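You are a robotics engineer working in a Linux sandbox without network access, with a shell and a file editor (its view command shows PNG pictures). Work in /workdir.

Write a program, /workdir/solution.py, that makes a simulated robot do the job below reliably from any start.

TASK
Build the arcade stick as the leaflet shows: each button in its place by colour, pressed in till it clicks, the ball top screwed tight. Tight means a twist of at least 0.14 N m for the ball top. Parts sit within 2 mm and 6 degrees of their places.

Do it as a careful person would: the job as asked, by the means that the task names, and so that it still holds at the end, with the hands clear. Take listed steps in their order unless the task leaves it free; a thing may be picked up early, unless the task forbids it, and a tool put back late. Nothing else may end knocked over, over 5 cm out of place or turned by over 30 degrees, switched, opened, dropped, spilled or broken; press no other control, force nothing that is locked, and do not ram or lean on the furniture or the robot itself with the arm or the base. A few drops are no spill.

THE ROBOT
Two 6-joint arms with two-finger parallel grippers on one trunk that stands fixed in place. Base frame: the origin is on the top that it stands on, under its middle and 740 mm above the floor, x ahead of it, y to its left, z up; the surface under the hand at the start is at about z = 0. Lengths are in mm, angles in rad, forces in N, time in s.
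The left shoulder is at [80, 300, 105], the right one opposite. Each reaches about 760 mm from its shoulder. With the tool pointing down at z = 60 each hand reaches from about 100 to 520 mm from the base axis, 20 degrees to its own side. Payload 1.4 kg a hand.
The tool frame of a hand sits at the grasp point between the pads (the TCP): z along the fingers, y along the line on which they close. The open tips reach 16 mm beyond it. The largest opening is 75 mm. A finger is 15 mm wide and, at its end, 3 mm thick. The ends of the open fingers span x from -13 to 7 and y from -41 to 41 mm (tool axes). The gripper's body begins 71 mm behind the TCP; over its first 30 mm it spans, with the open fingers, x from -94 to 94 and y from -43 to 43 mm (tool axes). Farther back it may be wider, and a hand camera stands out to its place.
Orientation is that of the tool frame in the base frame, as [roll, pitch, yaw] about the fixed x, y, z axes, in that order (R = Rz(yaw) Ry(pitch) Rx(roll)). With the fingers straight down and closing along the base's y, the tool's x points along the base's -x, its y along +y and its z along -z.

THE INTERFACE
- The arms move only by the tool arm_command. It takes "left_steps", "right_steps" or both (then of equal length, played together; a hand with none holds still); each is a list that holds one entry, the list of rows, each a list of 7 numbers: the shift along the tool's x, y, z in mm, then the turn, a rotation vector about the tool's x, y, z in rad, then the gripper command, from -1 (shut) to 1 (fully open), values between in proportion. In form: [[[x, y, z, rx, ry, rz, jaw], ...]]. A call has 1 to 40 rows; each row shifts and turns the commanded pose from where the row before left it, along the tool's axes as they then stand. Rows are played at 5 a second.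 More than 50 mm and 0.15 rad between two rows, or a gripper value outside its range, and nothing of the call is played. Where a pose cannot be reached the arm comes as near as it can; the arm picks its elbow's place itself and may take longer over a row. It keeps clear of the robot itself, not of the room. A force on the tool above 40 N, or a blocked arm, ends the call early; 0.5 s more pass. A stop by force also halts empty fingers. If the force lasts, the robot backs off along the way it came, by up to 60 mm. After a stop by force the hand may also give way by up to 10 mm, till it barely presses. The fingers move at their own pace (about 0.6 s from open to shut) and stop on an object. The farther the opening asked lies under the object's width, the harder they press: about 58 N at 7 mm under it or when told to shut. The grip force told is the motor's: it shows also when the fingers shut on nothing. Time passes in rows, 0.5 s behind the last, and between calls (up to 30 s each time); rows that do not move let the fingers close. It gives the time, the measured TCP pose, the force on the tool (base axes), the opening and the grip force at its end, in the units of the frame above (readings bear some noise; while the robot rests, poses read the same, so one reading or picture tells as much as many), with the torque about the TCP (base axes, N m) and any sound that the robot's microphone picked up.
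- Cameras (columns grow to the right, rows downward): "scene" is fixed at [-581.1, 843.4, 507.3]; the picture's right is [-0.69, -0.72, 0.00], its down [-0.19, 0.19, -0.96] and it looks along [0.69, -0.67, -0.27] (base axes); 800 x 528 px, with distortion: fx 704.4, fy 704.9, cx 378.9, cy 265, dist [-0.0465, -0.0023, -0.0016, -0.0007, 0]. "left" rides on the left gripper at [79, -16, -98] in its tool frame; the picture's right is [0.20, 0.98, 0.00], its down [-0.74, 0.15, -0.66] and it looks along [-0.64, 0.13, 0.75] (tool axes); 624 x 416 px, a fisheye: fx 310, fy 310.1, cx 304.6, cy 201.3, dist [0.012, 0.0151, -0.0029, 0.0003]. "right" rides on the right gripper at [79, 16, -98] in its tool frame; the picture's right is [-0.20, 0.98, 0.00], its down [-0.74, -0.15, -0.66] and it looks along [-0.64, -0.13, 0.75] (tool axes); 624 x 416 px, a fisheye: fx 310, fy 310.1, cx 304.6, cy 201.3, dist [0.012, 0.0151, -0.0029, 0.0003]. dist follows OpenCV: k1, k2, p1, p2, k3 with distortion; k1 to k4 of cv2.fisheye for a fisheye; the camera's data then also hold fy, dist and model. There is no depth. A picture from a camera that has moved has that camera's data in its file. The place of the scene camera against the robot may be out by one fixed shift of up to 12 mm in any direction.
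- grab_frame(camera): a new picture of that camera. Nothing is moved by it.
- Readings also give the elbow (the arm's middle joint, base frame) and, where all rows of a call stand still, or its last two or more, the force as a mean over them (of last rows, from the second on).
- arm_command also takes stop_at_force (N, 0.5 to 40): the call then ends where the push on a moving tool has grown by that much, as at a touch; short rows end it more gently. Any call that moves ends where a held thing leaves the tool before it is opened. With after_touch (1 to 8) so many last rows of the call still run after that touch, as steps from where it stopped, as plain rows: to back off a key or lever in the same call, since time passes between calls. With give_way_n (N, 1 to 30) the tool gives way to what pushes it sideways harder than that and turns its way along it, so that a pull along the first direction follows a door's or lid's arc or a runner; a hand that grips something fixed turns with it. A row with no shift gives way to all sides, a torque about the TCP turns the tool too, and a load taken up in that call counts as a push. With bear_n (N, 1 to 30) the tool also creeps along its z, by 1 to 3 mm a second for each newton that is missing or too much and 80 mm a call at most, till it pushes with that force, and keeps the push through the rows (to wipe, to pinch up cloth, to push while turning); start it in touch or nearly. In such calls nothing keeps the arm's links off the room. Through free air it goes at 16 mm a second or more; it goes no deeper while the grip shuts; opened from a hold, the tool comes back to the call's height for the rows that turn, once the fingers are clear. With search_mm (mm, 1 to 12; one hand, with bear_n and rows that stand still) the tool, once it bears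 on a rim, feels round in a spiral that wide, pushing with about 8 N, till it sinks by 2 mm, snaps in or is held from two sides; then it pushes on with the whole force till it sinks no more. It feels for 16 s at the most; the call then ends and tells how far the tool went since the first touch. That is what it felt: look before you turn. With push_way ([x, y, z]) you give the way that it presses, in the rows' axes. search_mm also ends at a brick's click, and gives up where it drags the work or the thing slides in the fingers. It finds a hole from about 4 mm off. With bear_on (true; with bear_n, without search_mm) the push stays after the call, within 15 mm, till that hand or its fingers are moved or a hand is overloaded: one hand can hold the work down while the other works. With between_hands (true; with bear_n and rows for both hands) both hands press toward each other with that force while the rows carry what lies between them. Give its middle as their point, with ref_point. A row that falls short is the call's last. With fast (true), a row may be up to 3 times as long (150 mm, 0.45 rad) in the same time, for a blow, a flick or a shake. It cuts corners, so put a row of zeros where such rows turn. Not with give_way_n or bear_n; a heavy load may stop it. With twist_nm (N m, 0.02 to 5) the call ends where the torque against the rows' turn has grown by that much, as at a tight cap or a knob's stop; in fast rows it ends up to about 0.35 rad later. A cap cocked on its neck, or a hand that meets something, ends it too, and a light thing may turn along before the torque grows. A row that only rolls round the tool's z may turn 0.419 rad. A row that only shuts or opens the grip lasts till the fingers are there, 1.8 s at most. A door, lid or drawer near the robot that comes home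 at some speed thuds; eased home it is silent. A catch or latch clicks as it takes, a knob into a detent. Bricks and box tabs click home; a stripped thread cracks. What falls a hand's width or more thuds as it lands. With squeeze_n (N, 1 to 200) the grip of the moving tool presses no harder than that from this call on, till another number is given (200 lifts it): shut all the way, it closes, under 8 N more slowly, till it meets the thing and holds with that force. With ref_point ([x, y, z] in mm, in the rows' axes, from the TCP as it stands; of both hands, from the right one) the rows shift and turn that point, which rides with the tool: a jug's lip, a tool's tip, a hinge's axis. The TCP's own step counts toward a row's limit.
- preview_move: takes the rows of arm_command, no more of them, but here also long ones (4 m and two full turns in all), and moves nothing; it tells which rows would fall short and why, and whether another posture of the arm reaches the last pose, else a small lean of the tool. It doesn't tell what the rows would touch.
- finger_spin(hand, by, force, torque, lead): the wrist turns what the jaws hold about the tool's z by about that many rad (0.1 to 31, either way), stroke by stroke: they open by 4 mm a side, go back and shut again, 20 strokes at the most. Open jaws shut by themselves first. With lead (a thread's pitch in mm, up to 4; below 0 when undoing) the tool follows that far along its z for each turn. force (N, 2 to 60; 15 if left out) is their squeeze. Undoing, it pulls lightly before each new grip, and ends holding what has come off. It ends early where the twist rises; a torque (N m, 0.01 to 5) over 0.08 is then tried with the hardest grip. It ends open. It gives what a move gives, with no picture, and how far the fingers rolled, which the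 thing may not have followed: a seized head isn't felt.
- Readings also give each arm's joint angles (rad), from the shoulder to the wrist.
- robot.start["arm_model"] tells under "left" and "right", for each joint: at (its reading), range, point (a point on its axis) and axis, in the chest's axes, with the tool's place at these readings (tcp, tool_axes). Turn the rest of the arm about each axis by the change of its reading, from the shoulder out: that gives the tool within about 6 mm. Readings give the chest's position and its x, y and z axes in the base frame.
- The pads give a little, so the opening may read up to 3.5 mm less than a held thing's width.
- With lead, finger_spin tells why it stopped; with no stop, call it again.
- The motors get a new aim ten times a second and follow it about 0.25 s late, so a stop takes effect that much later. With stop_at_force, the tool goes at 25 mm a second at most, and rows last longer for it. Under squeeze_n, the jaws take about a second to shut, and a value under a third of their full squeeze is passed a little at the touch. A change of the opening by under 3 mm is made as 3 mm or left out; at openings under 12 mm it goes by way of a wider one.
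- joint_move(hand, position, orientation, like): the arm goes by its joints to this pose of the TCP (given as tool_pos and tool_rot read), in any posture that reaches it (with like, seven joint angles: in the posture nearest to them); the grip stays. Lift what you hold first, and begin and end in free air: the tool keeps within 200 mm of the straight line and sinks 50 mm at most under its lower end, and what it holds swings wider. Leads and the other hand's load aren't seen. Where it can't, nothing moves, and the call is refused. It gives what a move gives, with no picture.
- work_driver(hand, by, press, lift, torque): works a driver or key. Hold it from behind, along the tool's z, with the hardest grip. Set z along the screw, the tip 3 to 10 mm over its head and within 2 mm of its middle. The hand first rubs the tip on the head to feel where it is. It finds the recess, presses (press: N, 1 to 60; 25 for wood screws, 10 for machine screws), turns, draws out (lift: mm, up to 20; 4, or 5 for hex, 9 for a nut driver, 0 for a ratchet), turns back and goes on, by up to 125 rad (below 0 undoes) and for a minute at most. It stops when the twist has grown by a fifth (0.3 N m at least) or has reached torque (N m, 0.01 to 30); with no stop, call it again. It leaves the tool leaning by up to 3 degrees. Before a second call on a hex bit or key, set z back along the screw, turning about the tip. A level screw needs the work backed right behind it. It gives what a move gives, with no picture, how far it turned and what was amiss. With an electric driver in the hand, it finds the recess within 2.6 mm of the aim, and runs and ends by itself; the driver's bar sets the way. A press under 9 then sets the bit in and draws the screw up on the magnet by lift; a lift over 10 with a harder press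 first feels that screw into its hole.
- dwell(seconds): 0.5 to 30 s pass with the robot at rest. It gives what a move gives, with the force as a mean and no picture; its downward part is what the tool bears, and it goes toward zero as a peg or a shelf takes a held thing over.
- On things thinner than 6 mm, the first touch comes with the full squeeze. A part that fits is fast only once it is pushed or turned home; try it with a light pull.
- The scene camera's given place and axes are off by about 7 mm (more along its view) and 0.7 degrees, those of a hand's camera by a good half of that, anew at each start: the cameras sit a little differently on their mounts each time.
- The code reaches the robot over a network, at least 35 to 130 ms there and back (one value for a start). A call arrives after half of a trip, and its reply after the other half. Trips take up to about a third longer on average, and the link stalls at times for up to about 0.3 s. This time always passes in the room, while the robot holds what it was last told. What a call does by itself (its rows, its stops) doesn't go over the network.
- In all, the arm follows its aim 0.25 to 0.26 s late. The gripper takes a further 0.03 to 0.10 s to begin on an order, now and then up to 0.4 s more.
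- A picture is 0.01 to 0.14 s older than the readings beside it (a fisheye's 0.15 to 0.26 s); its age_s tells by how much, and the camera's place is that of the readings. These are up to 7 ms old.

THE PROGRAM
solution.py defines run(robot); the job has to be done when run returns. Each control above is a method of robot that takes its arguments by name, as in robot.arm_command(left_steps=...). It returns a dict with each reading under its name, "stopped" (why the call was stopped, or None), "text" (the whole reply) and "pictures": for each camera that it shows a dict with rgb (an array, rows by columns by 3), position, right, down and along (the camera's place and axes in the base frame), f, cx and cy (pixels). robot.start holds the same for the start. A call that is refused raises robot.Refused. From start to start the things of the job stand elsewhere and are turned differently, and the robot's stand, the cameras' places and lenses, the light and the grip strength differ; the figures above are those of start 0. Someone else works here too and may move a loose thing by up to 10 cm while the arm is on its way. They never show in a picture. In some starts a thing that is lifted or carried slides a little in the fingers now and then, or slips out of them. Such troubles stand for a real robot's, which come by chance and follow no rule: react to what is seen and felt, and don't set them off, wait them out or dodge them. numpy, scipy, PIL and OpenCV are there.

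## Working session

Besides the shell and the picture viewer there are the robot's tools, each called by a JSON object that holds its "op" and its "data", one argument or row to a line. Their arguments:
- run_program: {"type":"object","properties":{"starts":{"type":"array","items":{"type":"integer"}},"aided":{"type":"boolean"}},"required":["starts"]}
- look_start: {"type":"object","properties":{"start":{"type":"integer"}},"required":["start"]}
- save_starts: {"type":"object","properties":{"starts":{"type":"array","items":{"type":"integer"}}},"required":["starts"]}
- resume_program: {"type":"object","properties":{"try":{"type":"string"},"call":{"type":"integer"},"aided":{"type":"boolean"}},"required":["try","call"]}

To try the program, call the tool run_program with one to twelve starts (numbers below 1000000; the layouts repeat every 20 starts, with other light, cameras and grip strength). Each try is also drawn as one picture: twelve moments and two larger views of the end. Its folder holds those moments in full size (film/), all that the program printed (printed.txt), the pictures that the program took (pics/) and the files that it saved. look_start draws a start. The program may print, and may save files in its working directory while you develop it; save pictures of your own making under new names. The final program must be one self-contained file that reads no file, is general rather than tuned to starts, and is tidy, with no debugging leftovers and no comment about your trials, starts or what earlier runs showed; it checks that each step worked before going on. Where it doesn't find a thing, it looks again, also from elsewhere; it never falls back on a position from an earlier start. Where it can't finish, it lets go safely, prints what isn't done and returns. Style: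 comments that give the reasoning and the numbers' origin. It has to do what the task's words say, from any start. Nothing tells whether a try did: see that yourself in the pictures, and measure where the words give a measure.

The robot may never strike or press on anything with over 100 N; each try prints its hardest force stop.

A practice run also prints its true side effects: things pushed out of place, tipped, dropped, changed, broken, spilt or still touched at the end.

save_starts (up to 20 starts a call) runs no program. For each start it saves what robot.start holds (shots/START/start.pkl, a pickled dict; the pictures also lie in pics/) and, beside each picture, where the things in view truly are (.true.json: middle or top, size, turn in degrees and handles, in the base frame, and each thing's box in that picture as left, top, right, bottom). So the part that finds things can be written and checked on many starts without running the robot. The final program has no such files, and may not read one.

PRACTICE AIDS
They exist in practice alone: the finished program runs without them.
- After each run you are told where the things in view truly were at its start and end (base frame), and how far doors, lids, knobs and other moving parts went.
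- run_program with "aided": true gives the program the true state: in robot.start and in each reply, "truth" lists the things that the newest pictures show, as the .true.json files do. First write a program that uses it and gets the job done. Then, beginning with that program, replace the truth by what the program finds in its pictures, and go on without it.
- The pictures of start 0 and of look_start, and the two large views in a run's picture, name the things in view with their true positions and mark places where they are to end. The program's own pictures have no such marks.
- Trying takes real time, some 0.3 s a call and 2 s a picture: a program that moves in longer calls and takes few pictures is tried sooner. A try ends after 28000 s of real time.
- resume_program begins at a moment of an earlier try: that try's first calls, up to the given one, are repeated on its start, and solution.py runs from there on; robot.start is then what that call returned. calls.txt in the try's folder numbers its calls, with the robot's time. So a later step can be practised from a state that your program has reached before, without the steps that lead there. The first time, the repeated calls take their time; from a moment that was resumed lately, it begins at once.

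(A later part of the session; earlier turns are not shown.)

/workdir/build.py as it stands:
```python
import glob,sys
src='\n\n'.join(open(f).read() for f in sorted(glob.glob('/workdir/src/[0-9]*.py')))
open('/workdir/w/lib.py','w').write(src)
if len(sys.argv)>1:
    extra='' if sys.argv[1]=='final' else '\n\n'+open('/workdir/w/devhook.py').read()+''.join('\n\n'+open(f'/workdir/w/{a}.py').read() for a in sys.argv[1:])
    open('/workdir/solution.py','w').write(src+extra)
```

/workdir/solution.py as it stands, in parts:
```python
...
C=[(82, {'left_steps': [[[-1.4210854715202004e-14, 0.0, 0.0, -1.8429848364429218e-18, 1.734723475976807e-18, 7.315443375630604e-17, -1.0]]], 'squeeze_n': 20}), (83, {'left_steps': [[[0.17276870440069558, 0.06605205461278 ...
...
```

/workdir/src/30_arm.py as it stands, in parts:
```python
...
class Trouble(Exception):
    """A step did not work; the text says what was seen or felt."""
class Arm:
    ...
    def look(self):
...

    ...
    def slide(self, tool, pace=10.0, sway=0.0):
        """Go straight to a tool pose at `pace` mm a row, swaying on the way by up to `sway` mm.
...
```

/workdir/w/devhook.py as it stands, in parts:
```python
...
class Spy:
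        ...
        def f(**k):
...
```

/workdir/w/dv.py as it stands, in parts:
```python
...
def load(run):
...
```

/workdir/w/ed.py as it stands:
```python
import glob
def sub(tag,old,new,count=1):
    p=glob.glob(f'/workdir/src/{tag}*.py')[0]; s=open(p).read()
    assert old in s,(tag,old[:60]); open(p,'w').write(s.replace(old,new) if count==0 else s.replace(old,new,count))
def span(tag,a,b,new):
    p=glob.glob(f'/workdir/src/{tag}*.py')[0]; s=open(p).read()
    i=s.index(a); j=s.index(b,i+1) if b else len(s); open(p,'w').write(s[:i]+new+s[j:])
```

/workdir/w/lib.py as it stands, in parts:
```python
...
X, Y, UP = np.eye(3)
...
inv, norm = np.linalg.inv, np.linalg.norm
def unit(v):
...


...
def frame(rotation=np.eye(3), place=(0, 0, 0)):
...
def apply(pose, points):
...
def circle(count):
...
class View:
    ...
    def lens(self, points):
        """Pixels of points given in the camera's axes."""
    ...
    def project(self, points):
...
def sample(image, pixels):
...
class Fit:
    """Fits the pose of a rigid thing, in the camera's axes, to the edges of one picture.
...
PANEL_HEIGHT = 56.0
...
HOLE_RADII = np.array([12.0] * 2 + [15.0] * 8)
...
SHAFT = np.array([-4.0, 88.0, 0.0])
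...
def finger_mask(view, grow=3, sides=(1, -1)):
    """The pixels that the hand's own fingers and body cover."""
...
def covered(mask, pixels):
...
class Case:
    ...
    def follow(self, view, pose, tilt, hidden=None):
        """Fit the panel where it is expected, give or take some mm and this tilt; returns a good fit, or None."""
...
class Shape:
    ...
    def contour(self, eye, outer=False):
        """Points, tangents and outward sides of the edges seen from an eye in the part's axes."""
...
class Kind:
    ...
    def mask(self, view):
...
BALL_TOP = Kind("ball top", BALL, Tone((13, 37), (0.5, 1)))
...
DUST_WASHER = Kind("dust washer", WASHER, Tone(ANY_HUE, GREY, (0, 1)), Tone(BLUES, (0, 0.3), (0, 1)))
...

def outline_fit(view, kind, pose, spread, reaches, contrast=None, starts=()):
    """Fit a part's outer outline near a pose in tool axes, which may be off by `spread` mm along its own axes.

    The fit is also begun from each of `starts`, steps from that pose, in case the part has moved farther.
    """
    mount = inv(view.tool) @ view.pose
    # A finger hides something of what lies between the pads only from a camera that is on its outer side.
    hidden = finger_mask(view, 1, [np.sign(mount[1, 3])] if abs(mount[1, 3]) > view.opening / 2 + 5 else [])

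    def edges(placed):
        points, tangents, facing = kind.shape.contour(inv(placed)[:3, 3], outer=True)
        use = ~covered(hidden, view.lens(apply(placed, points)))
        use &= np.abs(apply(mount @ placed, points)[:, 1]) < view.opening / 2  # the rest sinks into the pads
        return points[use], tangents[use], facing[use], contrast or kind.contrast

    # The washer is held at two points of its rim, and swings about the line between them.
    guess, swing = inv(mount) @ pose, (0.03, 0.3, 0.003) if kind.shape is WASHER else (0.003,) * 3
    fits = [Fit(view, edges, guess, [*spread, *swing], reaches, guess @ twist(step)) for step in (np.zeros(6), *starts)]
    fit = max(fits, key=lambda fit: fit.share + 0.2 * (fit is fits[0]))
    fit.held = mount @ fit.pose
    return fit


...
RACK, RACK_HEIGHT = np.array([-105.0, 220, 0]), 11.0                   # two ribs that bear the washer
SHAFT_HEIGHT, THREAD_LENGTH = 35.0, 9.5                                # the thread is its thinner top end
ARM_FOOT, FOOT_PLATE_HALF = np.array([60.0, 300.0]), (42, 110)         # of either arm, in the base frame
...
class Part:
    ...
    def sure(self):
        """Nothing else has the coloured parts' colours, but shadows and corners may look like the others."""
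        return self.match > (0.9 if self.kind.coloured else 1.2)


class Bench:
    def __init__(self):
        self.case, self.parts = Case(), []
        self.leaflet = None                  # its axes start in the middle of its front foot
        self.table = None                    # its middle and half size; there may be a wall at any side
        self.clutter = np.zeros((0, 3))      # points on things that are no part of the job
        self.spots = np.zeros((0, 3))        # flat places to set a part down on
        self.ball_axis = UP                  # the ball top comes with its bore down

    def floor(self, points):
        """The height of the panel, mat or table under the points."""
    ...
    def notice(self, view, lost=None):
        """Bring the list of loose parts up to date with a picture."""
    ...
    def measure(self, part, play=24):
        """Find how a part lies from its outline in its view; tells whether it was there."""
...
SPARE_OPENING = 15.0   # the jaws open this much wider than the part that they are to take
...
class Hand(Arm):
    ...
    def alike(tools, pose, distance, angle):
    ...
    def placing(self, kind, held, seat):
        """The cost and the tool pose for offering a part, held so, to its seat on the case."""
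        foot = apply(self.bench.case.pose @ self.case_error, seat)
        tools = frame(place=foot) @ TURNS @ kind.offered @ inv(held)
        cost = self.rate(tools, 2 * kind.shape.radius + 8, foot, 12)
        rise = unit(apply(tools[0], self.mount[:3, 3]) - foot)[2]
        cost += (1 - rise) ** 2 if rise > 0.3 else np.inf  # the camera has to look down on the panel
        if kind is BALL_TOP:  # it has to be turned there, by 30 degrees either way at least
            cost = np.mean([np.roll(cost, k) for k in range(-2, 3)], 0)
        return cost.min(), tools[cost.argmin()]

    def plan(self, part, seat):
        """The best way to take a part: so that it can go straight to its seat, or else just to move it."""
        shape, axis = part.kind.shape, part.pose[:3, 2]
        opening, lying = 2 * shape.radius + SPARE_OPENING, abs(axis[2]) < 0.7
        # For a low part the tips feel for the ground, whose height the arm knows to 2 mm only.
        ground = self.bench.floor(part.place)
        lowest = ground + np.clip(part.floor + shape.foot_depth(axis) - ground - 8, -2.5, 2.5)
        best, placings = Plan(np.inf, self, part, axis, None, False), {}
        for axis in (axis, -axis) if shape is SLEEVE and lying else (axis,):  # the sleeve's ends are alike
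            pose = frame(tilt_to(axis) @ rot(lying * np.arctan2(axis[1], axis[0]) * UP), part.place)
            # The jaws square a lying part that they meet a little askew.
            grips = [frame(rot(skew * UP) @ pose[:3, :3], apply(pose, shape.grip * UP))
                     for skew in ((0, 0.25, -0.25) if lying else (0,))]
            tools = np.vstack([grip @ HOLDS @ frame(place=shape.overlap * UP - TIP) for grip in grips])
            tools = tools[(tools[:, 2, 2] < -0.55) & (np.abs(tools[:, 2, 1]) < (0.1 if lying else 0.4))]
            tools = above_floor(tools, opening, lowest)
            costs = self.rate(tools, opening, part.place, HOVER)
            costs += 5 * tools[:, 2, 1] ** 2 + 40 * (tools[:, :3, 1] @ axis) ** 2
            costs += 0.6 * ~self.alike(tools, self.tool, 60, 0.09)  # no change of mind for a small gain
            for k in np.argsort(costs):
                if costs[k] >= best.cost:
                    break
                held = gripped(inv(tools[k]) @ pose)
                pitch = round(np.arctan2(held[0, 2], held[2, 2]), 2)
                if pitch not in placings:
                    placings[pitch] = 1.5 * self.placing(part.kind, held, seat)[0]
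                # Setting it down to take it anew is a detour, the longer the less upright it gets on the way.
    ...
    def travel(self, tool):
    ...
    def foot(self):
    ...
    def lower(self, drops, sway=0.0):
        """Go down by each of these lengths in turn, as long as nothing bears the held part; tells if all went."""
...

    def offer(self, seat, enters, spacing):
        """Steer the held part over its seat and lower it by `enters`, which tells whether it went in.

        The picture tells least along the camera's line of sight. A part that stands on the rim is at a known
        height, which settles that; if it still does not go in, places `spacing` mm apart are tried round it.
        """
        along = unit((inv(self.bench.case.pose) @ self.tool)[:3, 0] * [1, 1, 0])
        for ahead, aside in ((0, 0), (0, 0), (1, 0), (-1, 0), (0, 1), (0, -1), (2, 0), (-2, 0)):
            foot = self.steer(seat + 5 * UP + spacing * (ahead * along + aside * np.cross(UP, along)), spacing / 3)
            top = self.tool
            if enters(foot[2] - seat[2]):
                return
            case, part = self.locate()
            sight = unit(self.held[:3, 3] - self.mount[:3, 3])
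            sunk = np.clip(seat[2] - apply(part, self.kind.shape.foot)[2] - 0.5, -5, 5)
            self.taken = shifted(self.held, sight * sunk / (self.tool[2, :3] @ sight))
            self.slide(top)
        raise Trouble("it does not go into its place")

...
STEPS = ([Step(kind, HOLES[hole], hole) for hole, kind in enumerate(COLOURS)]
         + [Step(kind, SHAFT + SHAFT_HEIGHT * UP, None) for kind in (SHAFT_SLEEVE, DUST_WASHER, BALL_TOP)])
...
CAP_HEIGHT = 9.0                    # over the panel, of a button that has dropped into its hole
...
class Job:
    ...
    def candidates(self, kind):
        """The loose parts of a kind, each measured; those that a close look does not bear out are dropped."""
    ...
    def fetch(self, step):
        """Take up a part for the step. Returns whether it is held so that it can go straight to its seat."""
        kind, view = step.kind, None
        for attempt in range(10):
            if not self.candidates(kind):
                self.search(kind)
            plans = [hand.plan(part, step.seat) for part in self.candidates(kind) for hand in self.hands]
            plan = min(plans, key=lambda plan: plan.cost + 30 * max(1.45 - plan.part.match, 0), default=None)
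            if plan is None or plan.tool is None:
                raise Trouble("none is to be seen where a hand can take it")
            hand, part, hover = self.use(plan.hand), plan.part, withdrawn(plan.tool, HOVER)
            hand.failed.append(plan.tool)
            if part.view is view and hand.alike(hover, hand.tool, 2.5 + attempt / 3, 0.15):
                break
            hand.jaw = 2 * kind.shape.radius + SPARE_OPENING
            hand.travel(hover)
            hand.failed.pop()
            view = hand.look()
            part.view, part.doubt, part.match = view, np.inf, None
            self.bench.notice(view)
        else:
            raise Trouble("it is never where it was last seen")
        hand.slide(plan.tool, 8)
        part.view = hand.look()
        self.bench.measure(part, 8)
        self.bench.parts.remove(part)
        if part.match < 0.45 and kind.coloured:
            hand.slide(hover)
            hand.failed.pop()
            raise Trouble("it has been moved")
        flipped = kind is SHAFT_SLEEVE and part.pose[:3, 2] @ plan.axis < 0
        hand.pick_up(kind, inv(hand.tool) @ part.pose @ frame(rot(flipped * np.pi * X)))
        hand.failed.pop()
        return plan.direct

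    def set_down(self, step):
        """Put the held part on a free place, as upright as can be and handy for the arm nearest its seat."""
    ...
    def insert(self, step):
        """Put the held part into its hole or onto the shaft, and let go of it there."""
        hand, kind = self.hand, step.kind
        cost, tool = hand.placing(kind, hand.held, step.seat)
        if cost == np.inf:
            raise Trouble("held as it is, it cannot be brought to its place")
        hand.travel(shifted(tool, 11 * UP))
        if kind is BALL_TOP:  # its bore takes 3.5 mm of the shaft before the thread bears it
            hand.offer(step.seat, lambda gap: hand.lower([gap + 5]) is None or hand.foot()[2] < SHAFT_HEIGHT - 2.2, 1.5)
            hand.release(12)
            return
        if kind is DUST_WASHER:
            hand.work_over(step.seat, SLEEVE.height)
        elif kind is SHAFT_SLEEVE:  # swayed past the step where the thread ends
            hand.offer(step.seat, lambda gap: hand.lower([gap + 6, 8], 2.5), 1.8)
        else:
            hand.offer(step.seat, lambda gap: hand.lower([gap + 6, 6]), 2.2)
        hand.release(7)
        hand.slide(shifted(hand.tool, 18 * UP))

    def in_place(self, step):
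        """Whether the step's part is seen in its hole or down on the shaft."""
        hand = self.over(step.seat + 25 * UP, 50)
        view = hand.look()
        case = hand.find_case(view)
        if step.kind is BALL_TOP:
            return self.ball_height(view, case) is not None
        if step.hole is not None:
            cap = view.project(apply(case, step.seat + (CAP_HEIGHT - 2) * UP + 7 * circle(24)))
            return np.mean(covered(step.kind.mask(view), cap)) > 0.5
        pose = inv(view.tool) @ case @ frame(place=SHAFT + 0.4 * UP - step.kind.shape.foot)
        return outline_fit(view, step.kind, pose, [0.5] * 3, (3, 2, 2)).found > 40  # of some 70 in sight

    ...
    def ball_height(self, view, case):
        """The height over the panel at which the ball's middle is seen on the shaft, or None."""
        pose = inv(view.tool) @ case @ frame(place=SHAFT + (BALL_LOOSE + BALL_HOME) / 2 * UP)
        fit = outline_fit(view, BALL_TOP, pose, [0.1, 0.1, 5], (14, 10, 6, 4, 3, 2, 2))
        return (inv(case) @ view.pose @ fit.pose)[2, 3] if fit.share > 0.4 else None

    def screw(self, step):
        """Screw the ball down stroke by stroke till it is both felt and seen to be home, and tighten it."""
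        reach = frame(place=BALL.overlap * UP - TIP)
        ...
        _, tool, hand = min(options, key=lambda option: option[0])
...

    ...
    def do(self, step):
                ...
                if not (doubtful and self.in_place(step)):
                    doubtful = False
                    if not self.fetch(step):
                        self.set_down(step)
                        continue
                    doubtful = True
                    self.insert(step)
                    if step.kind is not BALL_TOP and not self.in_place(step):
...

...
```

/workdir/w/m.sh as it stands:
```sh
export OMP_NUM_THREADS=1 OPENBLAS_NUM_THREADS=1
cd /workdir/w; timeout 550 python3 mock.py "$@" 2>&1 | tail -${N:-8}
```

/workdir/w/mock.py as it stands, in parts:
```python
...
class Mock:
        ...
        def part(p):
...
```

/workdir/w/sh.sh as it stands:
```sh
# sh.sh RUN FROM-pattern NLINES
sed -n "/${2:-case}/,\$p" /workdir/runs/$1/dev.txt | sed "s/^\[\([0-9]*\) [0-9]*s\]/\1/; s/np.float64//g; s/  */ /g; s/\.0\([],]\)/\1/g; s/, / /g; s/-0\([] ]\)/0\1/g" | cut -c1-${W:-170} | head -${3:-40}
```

```bash
cd /workdir/w; python3 - <<'E'
from ed import *
span('60','''        """Nothing else has the coloured''','''

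class Bench''','''        """Shadows and corners may look like a colourless part, but not like a washer that barely shows on the panel."""
        faint = self.kind is DUST_WASHER and self.floor == PANEL_HEIGHT
        return self.match > (0.9 if self.kind.coloured or faint else 1.2)
''')
span('80','''            hand.failed.append(plan.tool)
            if part.view is view''','''        if part.match < 0.45''','''            hand.failed.append(plan.tool)  # till it has proved itself
            if part.view is view and hand.alike(hover, hand.tool, 2.5 + attempt / 3, 0.15):
                break
            hand.jaw = 2 * kind.shape.radius + SPARE_OPENING
            hand.travel(hover)
            view = hand.look()
            part.view, part.doubt, part.match = view, np.inf, None
            self.bench.notice(view)
            if any(norm(other.place - part.place) < 25 for other in self.candidates(kind)):
                hand.failed.pop()
        else:
            raise Trouble("it is never where it was last seen")
        hand.slide(plan.tool, 8)
        part.view = hand.look()
        self.bench.measure(part, 8)
        self.bench.parts.remove(part)
''')
sub('80','2.5 + attempt / 3, 0.15)','2.5 + attempt / 3, 0.15 + attempt / 50)')
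sub('70','def plan(self, part, seat):','def plan(self, part, seat, loyalty):')
sub('70','''or else just to move it."""''','''or else just to move it.

        A grasp other than the one that the hand stands over has to be better by `loyalty`.
        """''')
sub('70','costs += 0.6 * ~self.alike(tools, self.tool, 60, 0.09)  # no change of mind for a small gain','costs += loyalty * ~self.alike(tools, self.tool, 60, 0.09 * max(loyalty, 1) ** 0.5)')
sub('80','plans = [hand.plan(part, step.seat) for part','loyalty = 0.6 * max(attempt - 1, 1)\n            plans = [hand.plan(part, step.seat, loyalty) for part')
# ball
sub('80','''        if kind is BALL_TOP:  # its bore takes 3.5 mm of the shaft before the thread bears it
            hand.offer(step.seat, lambda gap: hand.lower([gap + 5]) is None or hand.foot()[2] < SHAFT_HEIGHT - 2.2, 1.5)
''','''        if kind is BALL_TOP:
            hand.offer(step.seat, hand.lower_onto_thread, 1.5)
''')
sub('70','''    def offer(self''','''    def lower_onto_thread(self, drop):
        """The ball's bore takes 3.5 mm of the shaft before the thread bears it; tells if it sank that far."""
        self.lower([drop + 5])
        return self.foot()[2] < SHAFT_HEIGHT - 2.2

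    def offer(self''')
span('80','''        fit = outline_fit(view, BALL_TOP, pose''','''    def screw''','''        fit = outline_fit(view, BALL_TOP, pose, [1, 1, 5], (14, 10, 6, 4, 3, 2, 2))
        middle = (inv(case) @ view.pose @ fit.pose)[:3, 3] - SHAFT
        sight = unit(middle + SHAFT - apply(inv(case), view.pose[:3, 3]))
        if fit.share < 0.4 or norm(middle[:2]) > 3:
            return None
        return middle[2] - sight[2] * (middle[:2] @ sight[:2]) / (sight[:2] @ sight[:2])

''')
sub('80','''                    doubtful = False
                    if not self.fetch(step):
                        self.set_down(step)
                        continue
                    doubtful = True
''','''                    doubtful = self.fetch(step)
                    if not doubtful:
                        self.set_down(step)
                        continue
''')
sub('60','SHAFT_HEIGHT, THREAD_LENGTH = 35.0, 9.5                                # the thread is its thinner top end','SHAFT_HEIGHT = 35.0                                                    # over the panel')
E
cd ..; python3 build.py; cd w; cat > t3.py <<'E'
from dv import *; from lib import *
import glob
for run in [r.split('/')[-1] for r in sorted(glob.glob('../runs/014*'))]:
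    D=load(run); C=Case(); C.pose=D['case']; out=[]; ob=[]
    for v in D['views']:
        name,hole=v['tag'] if v['tag']!='prep' else (None,None)
        if name=='ball top' and ('screw' in v['where'] or 'in_place' in v['where']):
            C.filled=set(range(10)); V=view(v); f=C.follow(V,C.pose,0.003); case=f.case
            pose = inv(V.tool) @ case @ frame(place=SHAFT + 46 * UP)
            fit = outline_fit(V, BALL_TOP, pose, [1, 1, 5], (14, 10, 6, 4, 3, 2, 2)); m=(inv(case) @ V.pose @ fit.pose)[:3, 3] - SHAFT
            T=[t for t in v['truth'] if 'ball' in t['name']][0]
            h=Job.ball_height(None,V,case)
            ob.append(f"{norm(m[:2]):.1f}:{h and round(h,1)}/{T['centre'][2]-56:.0f}")
        if 'in_place' in v['where'] and hole is not None:
            C.filled=set(range(hole)); V=view(v); f=C.follow(V,C.pose,0.003); st=STEPS[hole]
            cap=V.project(apply(f.case,st.seat+7*UP+7*circle(24))); ring=V.project(apply(f.case,st.seat+4*UP+(HOLE_RADII[hole]+8)*circle(24)))
            m=st.kind.mask(V); a=sample(V.rgb,cap[None])[0].max(1); b=sample(V.rgb,ring[None])[0].max(1)
            out.append(f"{covered(m,cap).mean():.1f}/{covered(m,ring).mean():.2f}/{(covered(m,ring)&(b>.7*np.median(a))).mean():.2f}")
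    print(run,' '.join(out)); print('   ',' '.join(ob))
E
python3 t3.py
```

```text
014_start0 1.0/0.04/0.00 1.0/0.00/0.00 1.0/0.00/0.00 1.0/0.00/0.00 1.0/0.00/0.00 1.0/0.00/0.00 1.0/0.00/0.00 1.0/0.00/0.00 1.0/0.00/0.00 1.0/0.00/0.00
    0.3:48.7/49 0.3:46.6/47 0.6:44.7/45 0.6:43.1/44 0.7:42.2/43
014_start10 1.0/0.08/0.00 0.9/0.04/0.04 0.4/0.00/0.00 1.0/0.00/0.00 1.0/0.00/0.00 1.0/0.00/0.00 1.0/0.00/0.00 1.0/0.00/0.00 1.0/0.00/0.00 1.0/0.00/0.00 1.0/0.00/0.00 1.0/0.00/0.00
    6.0:None/51 5.5:None/51 6.2:None/51 0.4:None/-35 0.2:None/-35 0.6:48.7/49 0.5:46.6/47 0.4:44.8/45 0.4:43.1/44 1.4:42.5/43
014_start2 1.0/0.08/0.00 1.0/0.00/0.00 1.0/0.00/0.00 1.0/0.00/0.00 1.0/0.00/0.00 1.0/0.00/0.00 1.0/0.00/0.00 1.0/0.00/0.00 1.0/0.00/0.00 1.0/0.00/0.00
    
014_start3 1.0/0.08/0.00 1.0/0.00/0.00 1.0/0.00/0.00 1.0/0.00/0.00 1.0/0.00/0.00 1.0/0.00/0.00 1.0/0.00/0.00 0.9/0.00/0.00 1.0/0.00/0.00 1.0/0.00/0.00
    0.7:48.5/49 0.9:48.6/49 0.8:48.6/49 0.6:46.6/47 0.6:44.8/45 0.5:43.3/44 0.3:41.9/43
014_start4 1.0/0.00/0.00 1.0/0.08/0.00 1.0/0.00/0.00 1.0/0.00/0.00 1.0/0.00/0.00 1.0/0.00/0.00 1.0/0.00/0.00 1.0/0.00/0.00 1.0/0.00/0.00 1.0/0.00/0.00
    0.7:48.5/49 0.2:46.8/47 0.3:44.9/45 0.4:42.8/44 1.1:42.3/43
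014_start5 1.0/0.00/0.00 1.0/0.00/0.00 1.0/0.00/0.00 1.0/0.00/0.00 1.0/0.00/0.00 1.0/0.00/0.00 1.0/0.00/0.00 1.0/0.00/0.00 1.0/0.00/0.00 1.0/0.00/0.00
    0.5:48.5/49 0.4:46.5/47 0.5:44.8/45 0.5:43.0/44 0.1:42.6/43 0.8:42.5/43 0.2:42.6/43 1.3:42.4/43
014_start7 1.0/0.08/0.00 1.0/0.00/0.00 1.0/0.00/0.00 1.0/0.00/0.00 1.0/0.00/0.00 1.0/0.00/0.00 1.0/0.00/0.00 1.0/0.00/0.00 1.0/0.00/0.00 1.0/0.00/0.00
    0.2:48.5/49 0.5:46.1/47 0.4:44.5/45 0.4:42.9/44 0.9:42.4/43
014_start9 1.0/0.00/0.00 1.0/0.00/0.00 1.0/0.00/0.00 1.0/0.00/0.00 1.0/0.00/0.00 1.0/0.00/0.00 1.0/0.00/0.00 1.0/0.00/0.00 1.0/0.00/0.00 1.0/0.00/0.00
    0.3:48.7/49 0.5:46.6/47 0.5:44.7/45 0.6:43.1/44 0.4:42.0/43
```

```bash
cd /workdir/w; python3 pv.py 014_start10:132 014_start10:127 2>&1 | tail -1; W=150 sh sh.sh 014_start10 "white button 1" 42
```

```text
98 ===== white button 1 t 167.9
98 SEARCH
101 meas white v101 d376 True 1.49 [154 0 16] tilt 169/86 err [-0.9 -0.5 3.4]
111 travel L [150 6 52] pitch 0.46 roll -0.05 j6 0.5 slack 0.84
113 meas white v113 d158 True 1.61 [153 -1 13] tilt 86/86 err [0 0.3 0]
114 travel R [149 -17 50] pitch 0.79 roll 0.00 j6 0.1 slack 0.46
116 meas shaft v116 d307 True 1.36 [203 147 8] tilt 84/90 err [-8.5 1.6 1.6]
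116 meas white v116 d156 True 1.24 [152 1 12] tilt 88/86 err [1.9 1.3 -0.6]
118 meas white v118 d147 False 0.67 [152 1 12] tilt 82/86 err [1.9 1.2 -0.6]
121 grip 25.0 moved [0.2 0 -2.5] 0.75 [-10.3 0 16.7] [0.72 0 -0.7] F [0 0.5 -0.9]
121 insert
121 travel R [428 -31 102] pitch -0.80 roll -0.00 j6 -1.6 slack 0.41
123 loc 0.96 foot [0 -0.8 13.7] slid [-0.1 -0.7 -0.1] tilt 0/2 err [-0.9 -0.6 -3.2] Fz 0.0
125 loc 0.98 foot [-0.7 0.1 5.5] slid [-0.1 -0.7 -0.2] tilt 0/2 err [-0.9 -0.9 -3.3] Fz 1.7
127 loc 0.96 foot [-0.4 1.1 -3.9] slid [-0.1 -0.7 -0.2] tilt 1/2 err [-0.7 -0.8 -3.7] Fz 4.7
130 travel R [420 -31 91] pitch 0.30 roll 0.00 j6 -0.1 slack 0.42
132 in_place True [ 60. -16. 9.]
132 travel R [421 -30 87] pitch 0.30 roll 0.00 j6 -0.1 slack 0.43
137 > arm_command {} [412.8 -30.3 93.2] F [-3.2 -2.4 13] M [-0.04 0.02 -0.01] w 2.3 56.4 ['stops so far: 1 the hardest at 46 N' 'stopped in row 2 (rig
138 > arm_command {} [411.7 -31.8 85.3] F [-4 -4.1 28] M [-0.07 0.08 0] w 2.3 57.4 ['stops so far: 1 the hardest at 46 N'] 
138 TROUBLE in slide the right arm stopped: stopped in row 2 (right hand): the force on the tool passed its limit at 46 N (the readings are from after
138 recover
139 > arm_command {} [139.7 -18.7 246.6] F [-0.2 1 0.6] M [-0.01 0.03 0.03] w 2.3 56.7 ['stops so far: 1 the hardest at 46 N'] 
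140 > arm_command {} [239.9 -18.5 243.1] F [-0.4 0.5 0.2] M [-0.02 0.06 -0.01] w 2.3 56.6 ['stops so far: 1 the hardest at 46 N'] 
142 > arm_command {} [312.9 -86 250] F [0.7 1.3 1.1] M [0.05 0.02 0.02] w 2.3 57.0 ['stops so far: 1 the hardest at 46 N'] 
144 > arm_command {} [366.5 -169.9 251.1] F [2.1 0.4 0.1] M [0.02 -0.01 0] w 2.3 57.4 ['stops so far: 1 the hardest at 46 N'] 
146 > arm_command {} [387 -268.5 253.5] F [2.4 1.1 2.2] M [-0.02 0.03 -0.02] w 2.3 56.9 ['stops so far: 1 the hardest at 46 N'] 
148 > arm_command {} [384.6 -365.7 255.1] F [-0.9 0.5 -2.6] M [0 0 -0.03] w 2.3 56.9 ['stops so far: 1 the hardest at 46 N'] 
150 > arm_command {} [345.2 -471.2 252.1] F [0.7 1.5 0.2] M [-0.01 0.02 -0.03] w 2.3 56.7 ['stops so far: 1 the hardest at 46 N'] 
151 travel R [422 -32 92] pitch 0.30 roll 0.00 j6 -0.1 slack 0.41
152 > arm_command {} [416.3 -42.4 94.5] F [0.2 0.6 -0.1] M [-0.01 0.01 -0.01] w 50.3 0.1 ['heard: thud' 'stops so far: 1 the hardest at 46 N'] 
153 in_place False [66. 22. -8.]
153 SEARCH
154 > arm_command {} [136.7 -18.9 254.8] F [-0.1 2.2 1.6] M [0.02 -0.01 -0.03] w 50.3 0.1 ['stops so far: 1 the hardest at 46 N'] 
155 > arm_command {} [237.5 -21.2 249.5] F [-0.2 -0.4 0.9] M [0.03 0.02 0.02] w 0.0 40.0 ['stops so far: 1 the hardest at 46 N'] 
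157 > arm_command {} [314.9 -84.9 249.4] F [1.2 -0.4 -0.1] M [0.05 -0.01 -0.01] w 0.0 40.1 ['stops so far: 1 the hardest at 46 N'] 
159 > arm_command {} [367 -171.1 250.4] F [0.6 0.6 1.1] M [-0.04 -0.04 0.02] w 0.0 40.3 ['stops so far: 1 the hardest at 46 N'] 
161 > arm_command {} [389.4 -265.6 248.8] F [0.8 0.8 1.6] M [-0.02 0.01 -0.02] w 0.0 40.4 ['stops so far: 1 the hardest at 46 N'] 
163 > arm_command {} [387.2 -366.4 253.4] F [0.7 -0.1 0.2] M [-0.03 -0.03 0] w 0.0 40.1 ['stops so far: 1 the hardest at 46 N'] 
165 > arm_command {} [342.2 -473.5 249.9] F [1.6 0.1 -0.2] M [-0.05 0.01 -0.02] w 0.0 40.1 ['stops so far: 1 the hardest at 46 N'] 
166 meas white v166 d438 True 1.95 [527 -584 14] tilt 79/85 err [0.7 -1.6 0.8]
166 travel R [512 -576 51] pitch 0.78 roll 0.00 j6 0.1 slack 1.00
```

View /workdir/w/o.png

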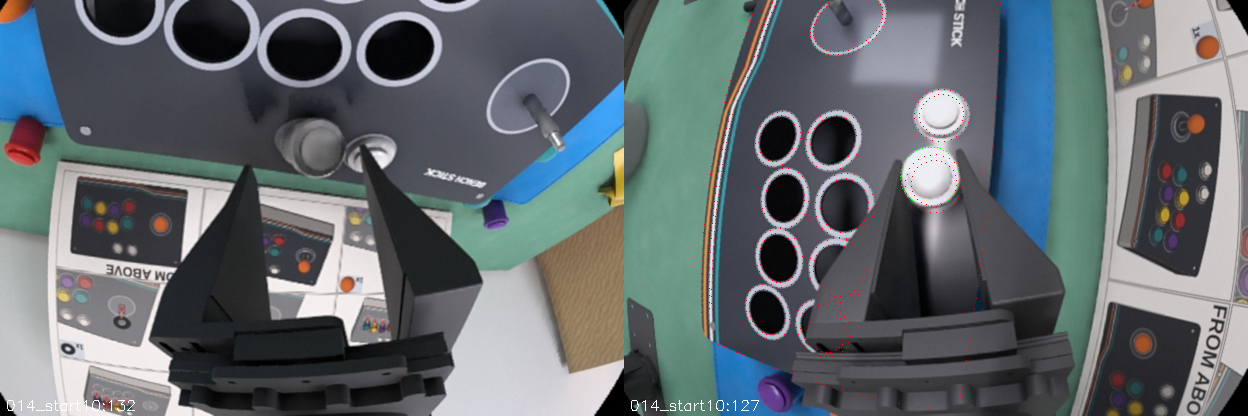

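```bash
cd /workdir/w; cat > t4.py <<'E'
from dv import *; from lib import *
import glob
def seen_at(view, shape, pose, floor):
    hidden=finger_mask(view)
    def edges(placed):
        points, tangents, facing = shape.contour(inv(placed)[:3, 3])
        use = (points[:, 2] > floor) & ~covered(hidden, view.lens(apply(placed, points)))
        return points[use], tangents[use], facing[use], differing
    return Fit(view, edges, inv(view.pose) @ pose, [0.5] * 3 + [0.01] * 3, (3, 2, 2))
for run in [r.split('/')[-1] for r in sorted(glob.glob('../runs/014*')+glob.glob('../runs/011*'))]:
    D=load(run); C=Case(); C.pose=D['case']; out=[]
    for v in D['views']:
        name,hole=v['tag'] if v['tag']!='prep' else (None,None)
        if 'in_place' in v['where'] and hole is not None:
            C.filled=set(range(hole)); V=view(v); f=C.follow(V,C.pose,0.003); st=STEPS[hole]; sh=st.kind.shape
            g=seen_at(V,sh,f.case@frame(place=st.seat+CAP_HEIGHT*UP+sh.foot),sh.height/2-CAP_HEIGHT+2)
            out.append(f"{g.share:.2f}/{g.found}")
    print(run,' '.join(out))
E
python3 t4.py
```

```text
011_start0 0.78/88 0.72/81 0.78/102 0.77/100 0.82/108 0.72/93 0.68/89
011_start13 0.81/91 0.84/84 0.72/94 0.86/112 0.82/104 0.86/110 0.86/113 0.79/103 0.35/46 0.81/105 0.78/99
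011_start14 0.78/88 0.76/84 0.72/94 0.85/110 0.85/111 0.44/58 0.73/95 0.33/42 0.78/100 0.68/89 0.76/99 0.29/37 0.73/94 0.73/94
011_start6 0.76/79 0.84/87 0.81/107 0.85/112 0.76/100 0.80/107 0.77/100 0.79/103 0.82/109 0.79/97
014_start0 0.74/83 0.74/81 0.85/111 0.80/105 0.82/107 0.81/95 0.79/103 0.73/95 0.77/101 0.77/101
014_start10 0.71/80 0.26/29 0.37/42 0.79/87 0.68/90 0.85/111 0.71/94 0.75/99 0.80/95 0.73/96 0.69/90 0.77/101
014_start2 0.73/83 0.75/85 0.66/82 0.82/107 0.84/109 0.81/95 0.81/106 0.74/97 0.71/92 0.79/103
014_start3 0.73/83 0.86/97 0.68/89 0.82/107 0.77/92 0.83/93 0.81/107 0.63/82 0.78/102 0.85/100
014_start4 0.78/86 0.68/77 0.75/97 0.79/103 0.80/104 0.70/91 0.79/103 0.85/111 0.79/104 0.84/110
014_start5 0.83/83 0.76/86 0.68/88 0.87/114 0.81/106 0.75/97 0.67/83 0.72/88 0.85/112 0.82/106
014_start7 0.76/86 0.77/86 0.74/98 0.85/110 0.80/95 0.82/106 0.91/115 0.79/104 0.82/107 0.82/97
014_start9 0.81/92 0.82/93 0.74/92 0.79/105 0.87/110 0.79/92 0.77/96 0.83/105 0.78/97 0.81/106
```

```bash
cd /workdir/w; grep -h "in_place False" ../runs/011*/dev.txt; python3 - <<'E'
from ed import *
sub('50','''def outline_fit(view''','''def cap_seen(view, kind, pose):
    """Whether a button's cap shows its colour and its edges where they would be at this pose."""
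    top, hidden = -kind.shape.foot, finger_mask(view)

    def edges(placed):
        points, tangents, facing = kind.shape.contour(inv(placed)[:3, 3])
        use = (points[:, 2] > top[2] - 7) & ~covered(hidden, view.lens(apply(placed, points)))
        return points[use], tangents[use], facing[use], differing

    coloured = covered(kind.mask(view), view.project(apply(pose, top - 2 * UP + 7 * circle(24))))
    fit = Fit(view, edges, inv(view.pose) @ pose, [0.5] * 3 + [0.01] * 3, (3, 2, 2))
    return coloured.mean() > 0.4 and fit.share > 0.5  # a third of the edges are found on anything


def outline_fit(view''')
span('80','''            cap = view.project(apply(case, step.seat''','''        pose = inv(view.tool) @ case @ frame(place=SHAFT + 0.4''','''            return cap_seen(view, step.kind, case @ frame(place=step.seat + CAP_HEIGHT * UP + step.kind.shape.foot))
''')
E
grep -n "ok" mock.py | head -20; wc -l mock.py; grep -n "Sighting\|_Sinit" *.py | grep -v "^lib"; grep -n "hand.plan\|\.plan(" *.py | grep -v "^lib"
```

```text
[324 578s]  in_place False [ 17. -33.  -8.]
[197 366s]  in_place False [  73. -359.  -40.]
[294 525s]  in_place False [ 17. -70.  -8.]
[435 772s]  in_place False [ 4.  4. -8.]
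[468 828s]  in_place False [ -31. -107.   -7.]
[420 758s]  in_place False [-3. 87. 23.]
[435 779s]  in_place False [-3. 87. 23.]
58:                f=apply(T@a.held,p.shape.foot*np.sign((T@a.held)[2,2]))-s.case; ok=abs((T@a.held)[2,2])>.98
59:                if norm((f-L.SHAFT)[:2])<8 and f[2]>8: up=(35-(2.5 if p.c=="ball" else 25)*(ok and (norm((f-L.SHAFT)[:2])<(1.3 if p.c=='ball' else 2.2) or a.inside)))-f[2]; a.inside=f[2]+max(up,0)<34
60:                elif np.all(np.abs(f[:2])<[95,145]): up=-f[2]-24*(ok and (norm((f-L.HOLES)[:,:2],axis=1).min()<1.7 or a.inside)); a.inside=f[2]+max(up,0)<-1
113 mock.py
b6.py:15:        s=Sighting(V,K,p,DIRECTIONS[:1] if K is BALL_TOP else DIRECTIONS if 'button' in K.name else DIRECTIONS[:160],14,floor=5)
blobstat.py:5:_S=Sighting.__init__
blobstat.py:6:def _S2(s,*a,**k): _S(s,*a,**k); Sighting.last=s
blobstat.py:7:Sighting.__init__=_S2
blobstat.py:23:            pl=b.place.copy(); B.measure(b,12); g=Sighting.last; b.pose[:3,3]=pl
c1.py:14:        s=Sighting(V,K,p,DIRECTIONS[:1] if K is BALL_TOP else DIRECTIONS[:20] if 'button' in K.name else DIRECTIONS[:160],24,floor=5)
c4.py:20:            s=Sighting(V,K,p+off,DIRECTIONS[:1] if K is BALL_TOP else DIRECTIONS[:20] if 'button' in K.name else DIRECTIONS[:160],26,floor=5)
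d3.py:20:        s=Sighting(V,K,apply(V.tool,[-2.5,0,5])-g*UP,[UP],10); h=inv(V.tool)@s.pose; out=[]
exp3.py:11:        v=a.look(); s=Sighting(v,K,p,near(UP,0.5) if K is not BALL_TOP else [UP],22,floor=5); p=s.pose[:3,3]
exp3.py:23:    s=Sighting(v,K,P[:3,3],near(P[:3,2],0.4),8); h=inv(v.tool)@s.pose
exph.py:11:        v=a.look(); s=Sighting(v,K,p,near(UP,0.5) if K is not BALL_TOP else [UP],30,floor=5 if K is not DUST_WASHER else 11); p=s.pose[:3,3]
pix.py:16:            s=Sighting(V,K,r['place'],DIRECTIONS[RESTS[K.shape]],12)
trace.py:34:_Sinit=Sighting.__init__
trace.py:35:def _S2(s,*a,**k): _Sinit(s,*a,**k); Sighting.last=s
trace.py:36:Sighting.__init__=_S2
trace.py:39:    rec=[x for x in _VIEWS if x['n']==v.n][0]; rb.truth=rec['truth']; t,T=_truth(rb,part.kind.name,p); rb.truth=keep; g=Sighting.last
wv.py:6:    g=Sighting(V,DUST_WASHER,m['pose'][:3,3],11,8,finger_mask(V)); pre=gripped(inv(V.tool)@frame(place=g.pose[:3,3]))
t14.py:11:            print(n,B.measure(b),b.place,b.pose[:3,2],[round(h.plan(b,STEPS[10].seat).cost,1) for h in H.values()]); keep=b
t14.py:15:    keep.pose=frame(tilt_to(level(np.radians(hd))),[138,232,6.2]); P=[h.plan(keep,STEPS[10].seat) for h in H.values()]
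```

```bash
cd /workdir; sed -i 's/ok=abs((T@a.held)\[2,2\])>.98/ok=abs((T@a.held)[2,2])>.94/; s/<(1.3 if p.c==.ball. else 2.2)/<(1.3 if p.c=="ball" else 5 if p.shape.window else 2.2)/' w/mock.py; python3 build.py trace; (sh w/m.sh 3 & sh w/m.sh 0 lying slip; wait)
```

```text
missing sleeve
white button: the right arm stopped: the held thing left the tool
white button: the right arm stopped: the held thing left the tool
white button: the right arm stopped: the held thing left the tool
Stopped: too many tries. Not done: white button, teal button, yellow button, red button, purple button, red button, purple button, yellow button, teal button, shaft sleeve, dust washer, ball top.
MOCK 0 undone [('washer', None), ('teal', None), ('yellow', None), ('red', None), ('purple', None), ('red', None), ('purple', None), ('yellow', None), ('teal', None), ('white', None), ('ball', None), ('sleeve', None)] sim 363s pics 97 cpu 48s
The arcade stick is built.
MOCK 3 undone [] sim 688s pics 135 cpu 50s
```

```bash
cd /workdir; grep -n "slip" w/mock.py | cut -c1-260; grep -v " loc \| meas " runs/m0/dev.txt | sed -n '/white button 1/,$p' | cut -c1-100 | grep -v travel | head -50
```

```text
61:                if 'slip' in s.opts and f[2]>30 and s.rng.random()<.02:
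[119 23s] ===== white button 1 t 185.0
[128 25s]  grip 26.4 moved [0.2, -0.0, -0.0] 0.77 [-3.4, -0.0, 4.0] [0.35, 0.0, 0.94] F [0.0, 0.0, 0
[128 25s]  NOT DIRECT
[128 25s]   set_down
[140 27s]  grip 26.4 moved [0.3, -0.1, -1.0] 0.91 [-11.5, -0.1, 13.3] [0.84, -0.0, -0.54] F [0.0, 0.
[140 27s]  NOT DIRECT
[140 27s]   set_down
[141 28s]    > arm_command {} [286.8, -503.7, 109.5] F [0, 0, 0.0] M [0, 0, 0] w 0 0 [] the held thi
[143 28s]   recover
[163 33s]  grip 26.4 moved [-0.1, -0.0, 0.1] 0.92 [-11.9, -0.0, 10.7] [0.97, -0.0, -0.26] F [0.0, 0.
[163 33s]  NOT DIRECT
[163 33s]   set_down
[164 33s]    > arm_command {} [322.7, -437.3, 139.6] F [0, 0, 0.0] M [0, 0, 0] w 0 0 [] the held thi
[166 33s]   recover
[188 37s]  grip 26.4 moved [-0.2, -0.0, 0.2] 0.87 [6.7, -0.0, 8.1] [-1.0, 0.0, -0.07] F [0.0, 0.0, 0
[188 37s]  NOT DIRECT
[188 37s]   set_down
[200 39s]  grip 26.4 moved [-0.1, -0.0, 0.7] 0.87 [7.1, -0.0, 7.0] [-1.0, 0.0, 0.03] F [0.0, 0.0, 0.
[200 39s]  NOT DIRECT
[200 39s]   set_down
[212 41s]  grip 26.4 moved [-0.1, -0.1, 0.6] 0.82 [6.2, -0.1, 6.1] [-0.99, 0.0, 0.13] F [0.0, 0.0, 0
[212 41s]  NOT DIRECT
[212 41s]   set_down
[224 43s]  grip 26.4 moved [0.1, 0.0, 0.2] 0.85 [6.3, 0.0, 5.2] [-0.98, -0.0, 0.22] F [0.0, 0.0, 0.0
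[224 43s]  NOT DIRECT
[224 43s]   set_down
[236 45s]  grip 26.4 moved [-0.0, -0.1, -0.0] 0.84 [6.4, -0.1, 4.5] [-0.95, 0.0, 0.31] F [0.0, 0.0, 
[236 45s]  NOT DIRECT
[236 45s]   set_down
[248 47s]  grip 26.4 moved [-0.2, -0.1, 0.2] 0.86 [6.5, -0.1, 7.8] [-1.0, 0.0, -0.09] F [0.0, 0.0, 0
[248 47s]  NOT DIRECT
[248 47s]   set_down
[253 48s] TROUBLE in do too many tries
[254 48s] END 362.8
```

```bash
cd /workdir; sed -n '/^\[200 /,/^\[224 /p' runs/m0/dev.txt | cut -c1-130 | head -24; sed -n 66,80p w/mock.py | cut -c1-250; cat w/t14.py | head -9
```

```text
[200 39s]  grip 26.4 moved [-0.1, -0.0, 0.7] 0.87 [7.1, -0.0, 7.0] [-1.0, 0.0, 0.03] F [0.0, 0.0, 0.0]
[200 39s]  NOT DIRECT
[200 39s]   set_down
[200 40s]  travel R [365.0, -381.0, 54.0] pitch 0.20 roll 0.00 j6 0.1 slack 0.71
[205 40s]  meas white v205 d148 True 1.97 [361.0, -380.0, 14.0] tilt 90/90 err [1.9, 0.7, 0.3]
[205 40s]  travel R [367.0, -382.0, 53.0] pitch 0.14 roll 0.00 j6 0.1 slack 0.64
[207 41s]  meas white v207 d147 True 1.95 [360.0, -380.0, 14.0] tilt 90/90 err [0.6, 0.8, 0.2]
[209 41s]  meas white v209 d123 True 1.97 [360.0, -380.0, 14.0] tilt 90/90 err [0.7, 0.4, 0.4]
[212 41s]  grip 26.4 moved [-0.1, -0.1, 0.6] 0.82 [6.2, -0.1, 6.1] [-0.99, 0.0, 0.13] F [0.0, 0.0, 0.0]
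[212 41s]  NOT DIRECT
[212 41s]   set_down
[212 42s]  travel R [364.0, -381.0, 53.0] pitch 0.30 roll 0.00 j6 0.1 slack 0.84
[217 42s]  meas white v217 d145 True 1.96 [360.0, -380.0, 14.0] tilt 90/90 err [1.7, 1.0, 0.2]
[217 42s]  travel R [365.0, -381.0, 52.0] pitch 0.22 roll 0.00 j6 0.1 slack 0.75
[219 43s]  meas white v219 d145 True 1.97 [359.0, -380.0, 14.0] tilt 91/90 err [0.5, 0.7, 0.3]
[221 43s]  meas white v221 d122 True 1.98 [359.0, -380.0, 14.0] tilt 91/90 err [0.7, 0.7, 0.6]
[224 43s]  grip 26.4 moved [0.1, 0.0, 0.2] 0.85 [6.3, 0.0, 5.2] [-0.98, -0.0, 0.22] F [0.0, 0.0, 0.0]
                    if up>7 and not b.done: b.done=1; text='heard: snap'
            a.F=max(up,0)*1.6; a.q=a.motors_for(L.shifted(T,max(up,0)*UP)); T=a.true_tool(a.q)
            if p and p.at is None: p.pose=T@a.held
            if p and p.at=='shaft':
                p.pose[2,3]=max(99,p.pose[2,3]+(T[:3,:3]@T0[:3,:3].T)[1,0]/6.28); a.M=.05+(p.pose[2,3]==99)*a.sq*.016; p.done=p.done or a.M>.3
                if twist_nm and a.M>twist_nm: a.cmd=a.chain(a.q)[0]; return s.reply(stopped='the twist has grown')
            if p and w>a.w+1:
                a.load=None; f=p.pose[:3,3]-s.case
                if p.at is None and a.inside:
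                    if 'button' in p.name: p.at=int(norm((f-L.HOLES)[:,:2],axis=1).argmin()); p.pose=frame(place=s.case+L.HOLES[p.at]-7.5*UP)
                    else: p.at='shaft'; p.pose=frame(place=s.case+L.SHAFT+{'ball':49,'sleeve':13,'washer':1.2}[p.c]*UP); p.done=p.c!='ball'
                elif p.at is None: s.rest(p)
            if not a.load:
                for b in s.parts:
                    g=apply(inv(T)@b.pose,b.shape.grip*UP*(b.c!='sleeve'))
from dv import *
from lib import *
D=load('011_start14'); B=Bench(); B.case.pose=D['case']; B.leaflet=frame(place=[480,0,0])
class R: start=D['start']
H={h:Hand(R,h,B) for h in('left','right')}
for h in H: H[h].errors=D['errors'][h]; H[h].mount=[v for v in D['views'] if v['h']==h][-1]['mount']
for n in (4,6,8,10,489,492):
    v=D['by'][n]; V=view(v).place(H[v['h']].true_tool(v['motors']),v['mount'])
    for b in B.blobs(V):
```

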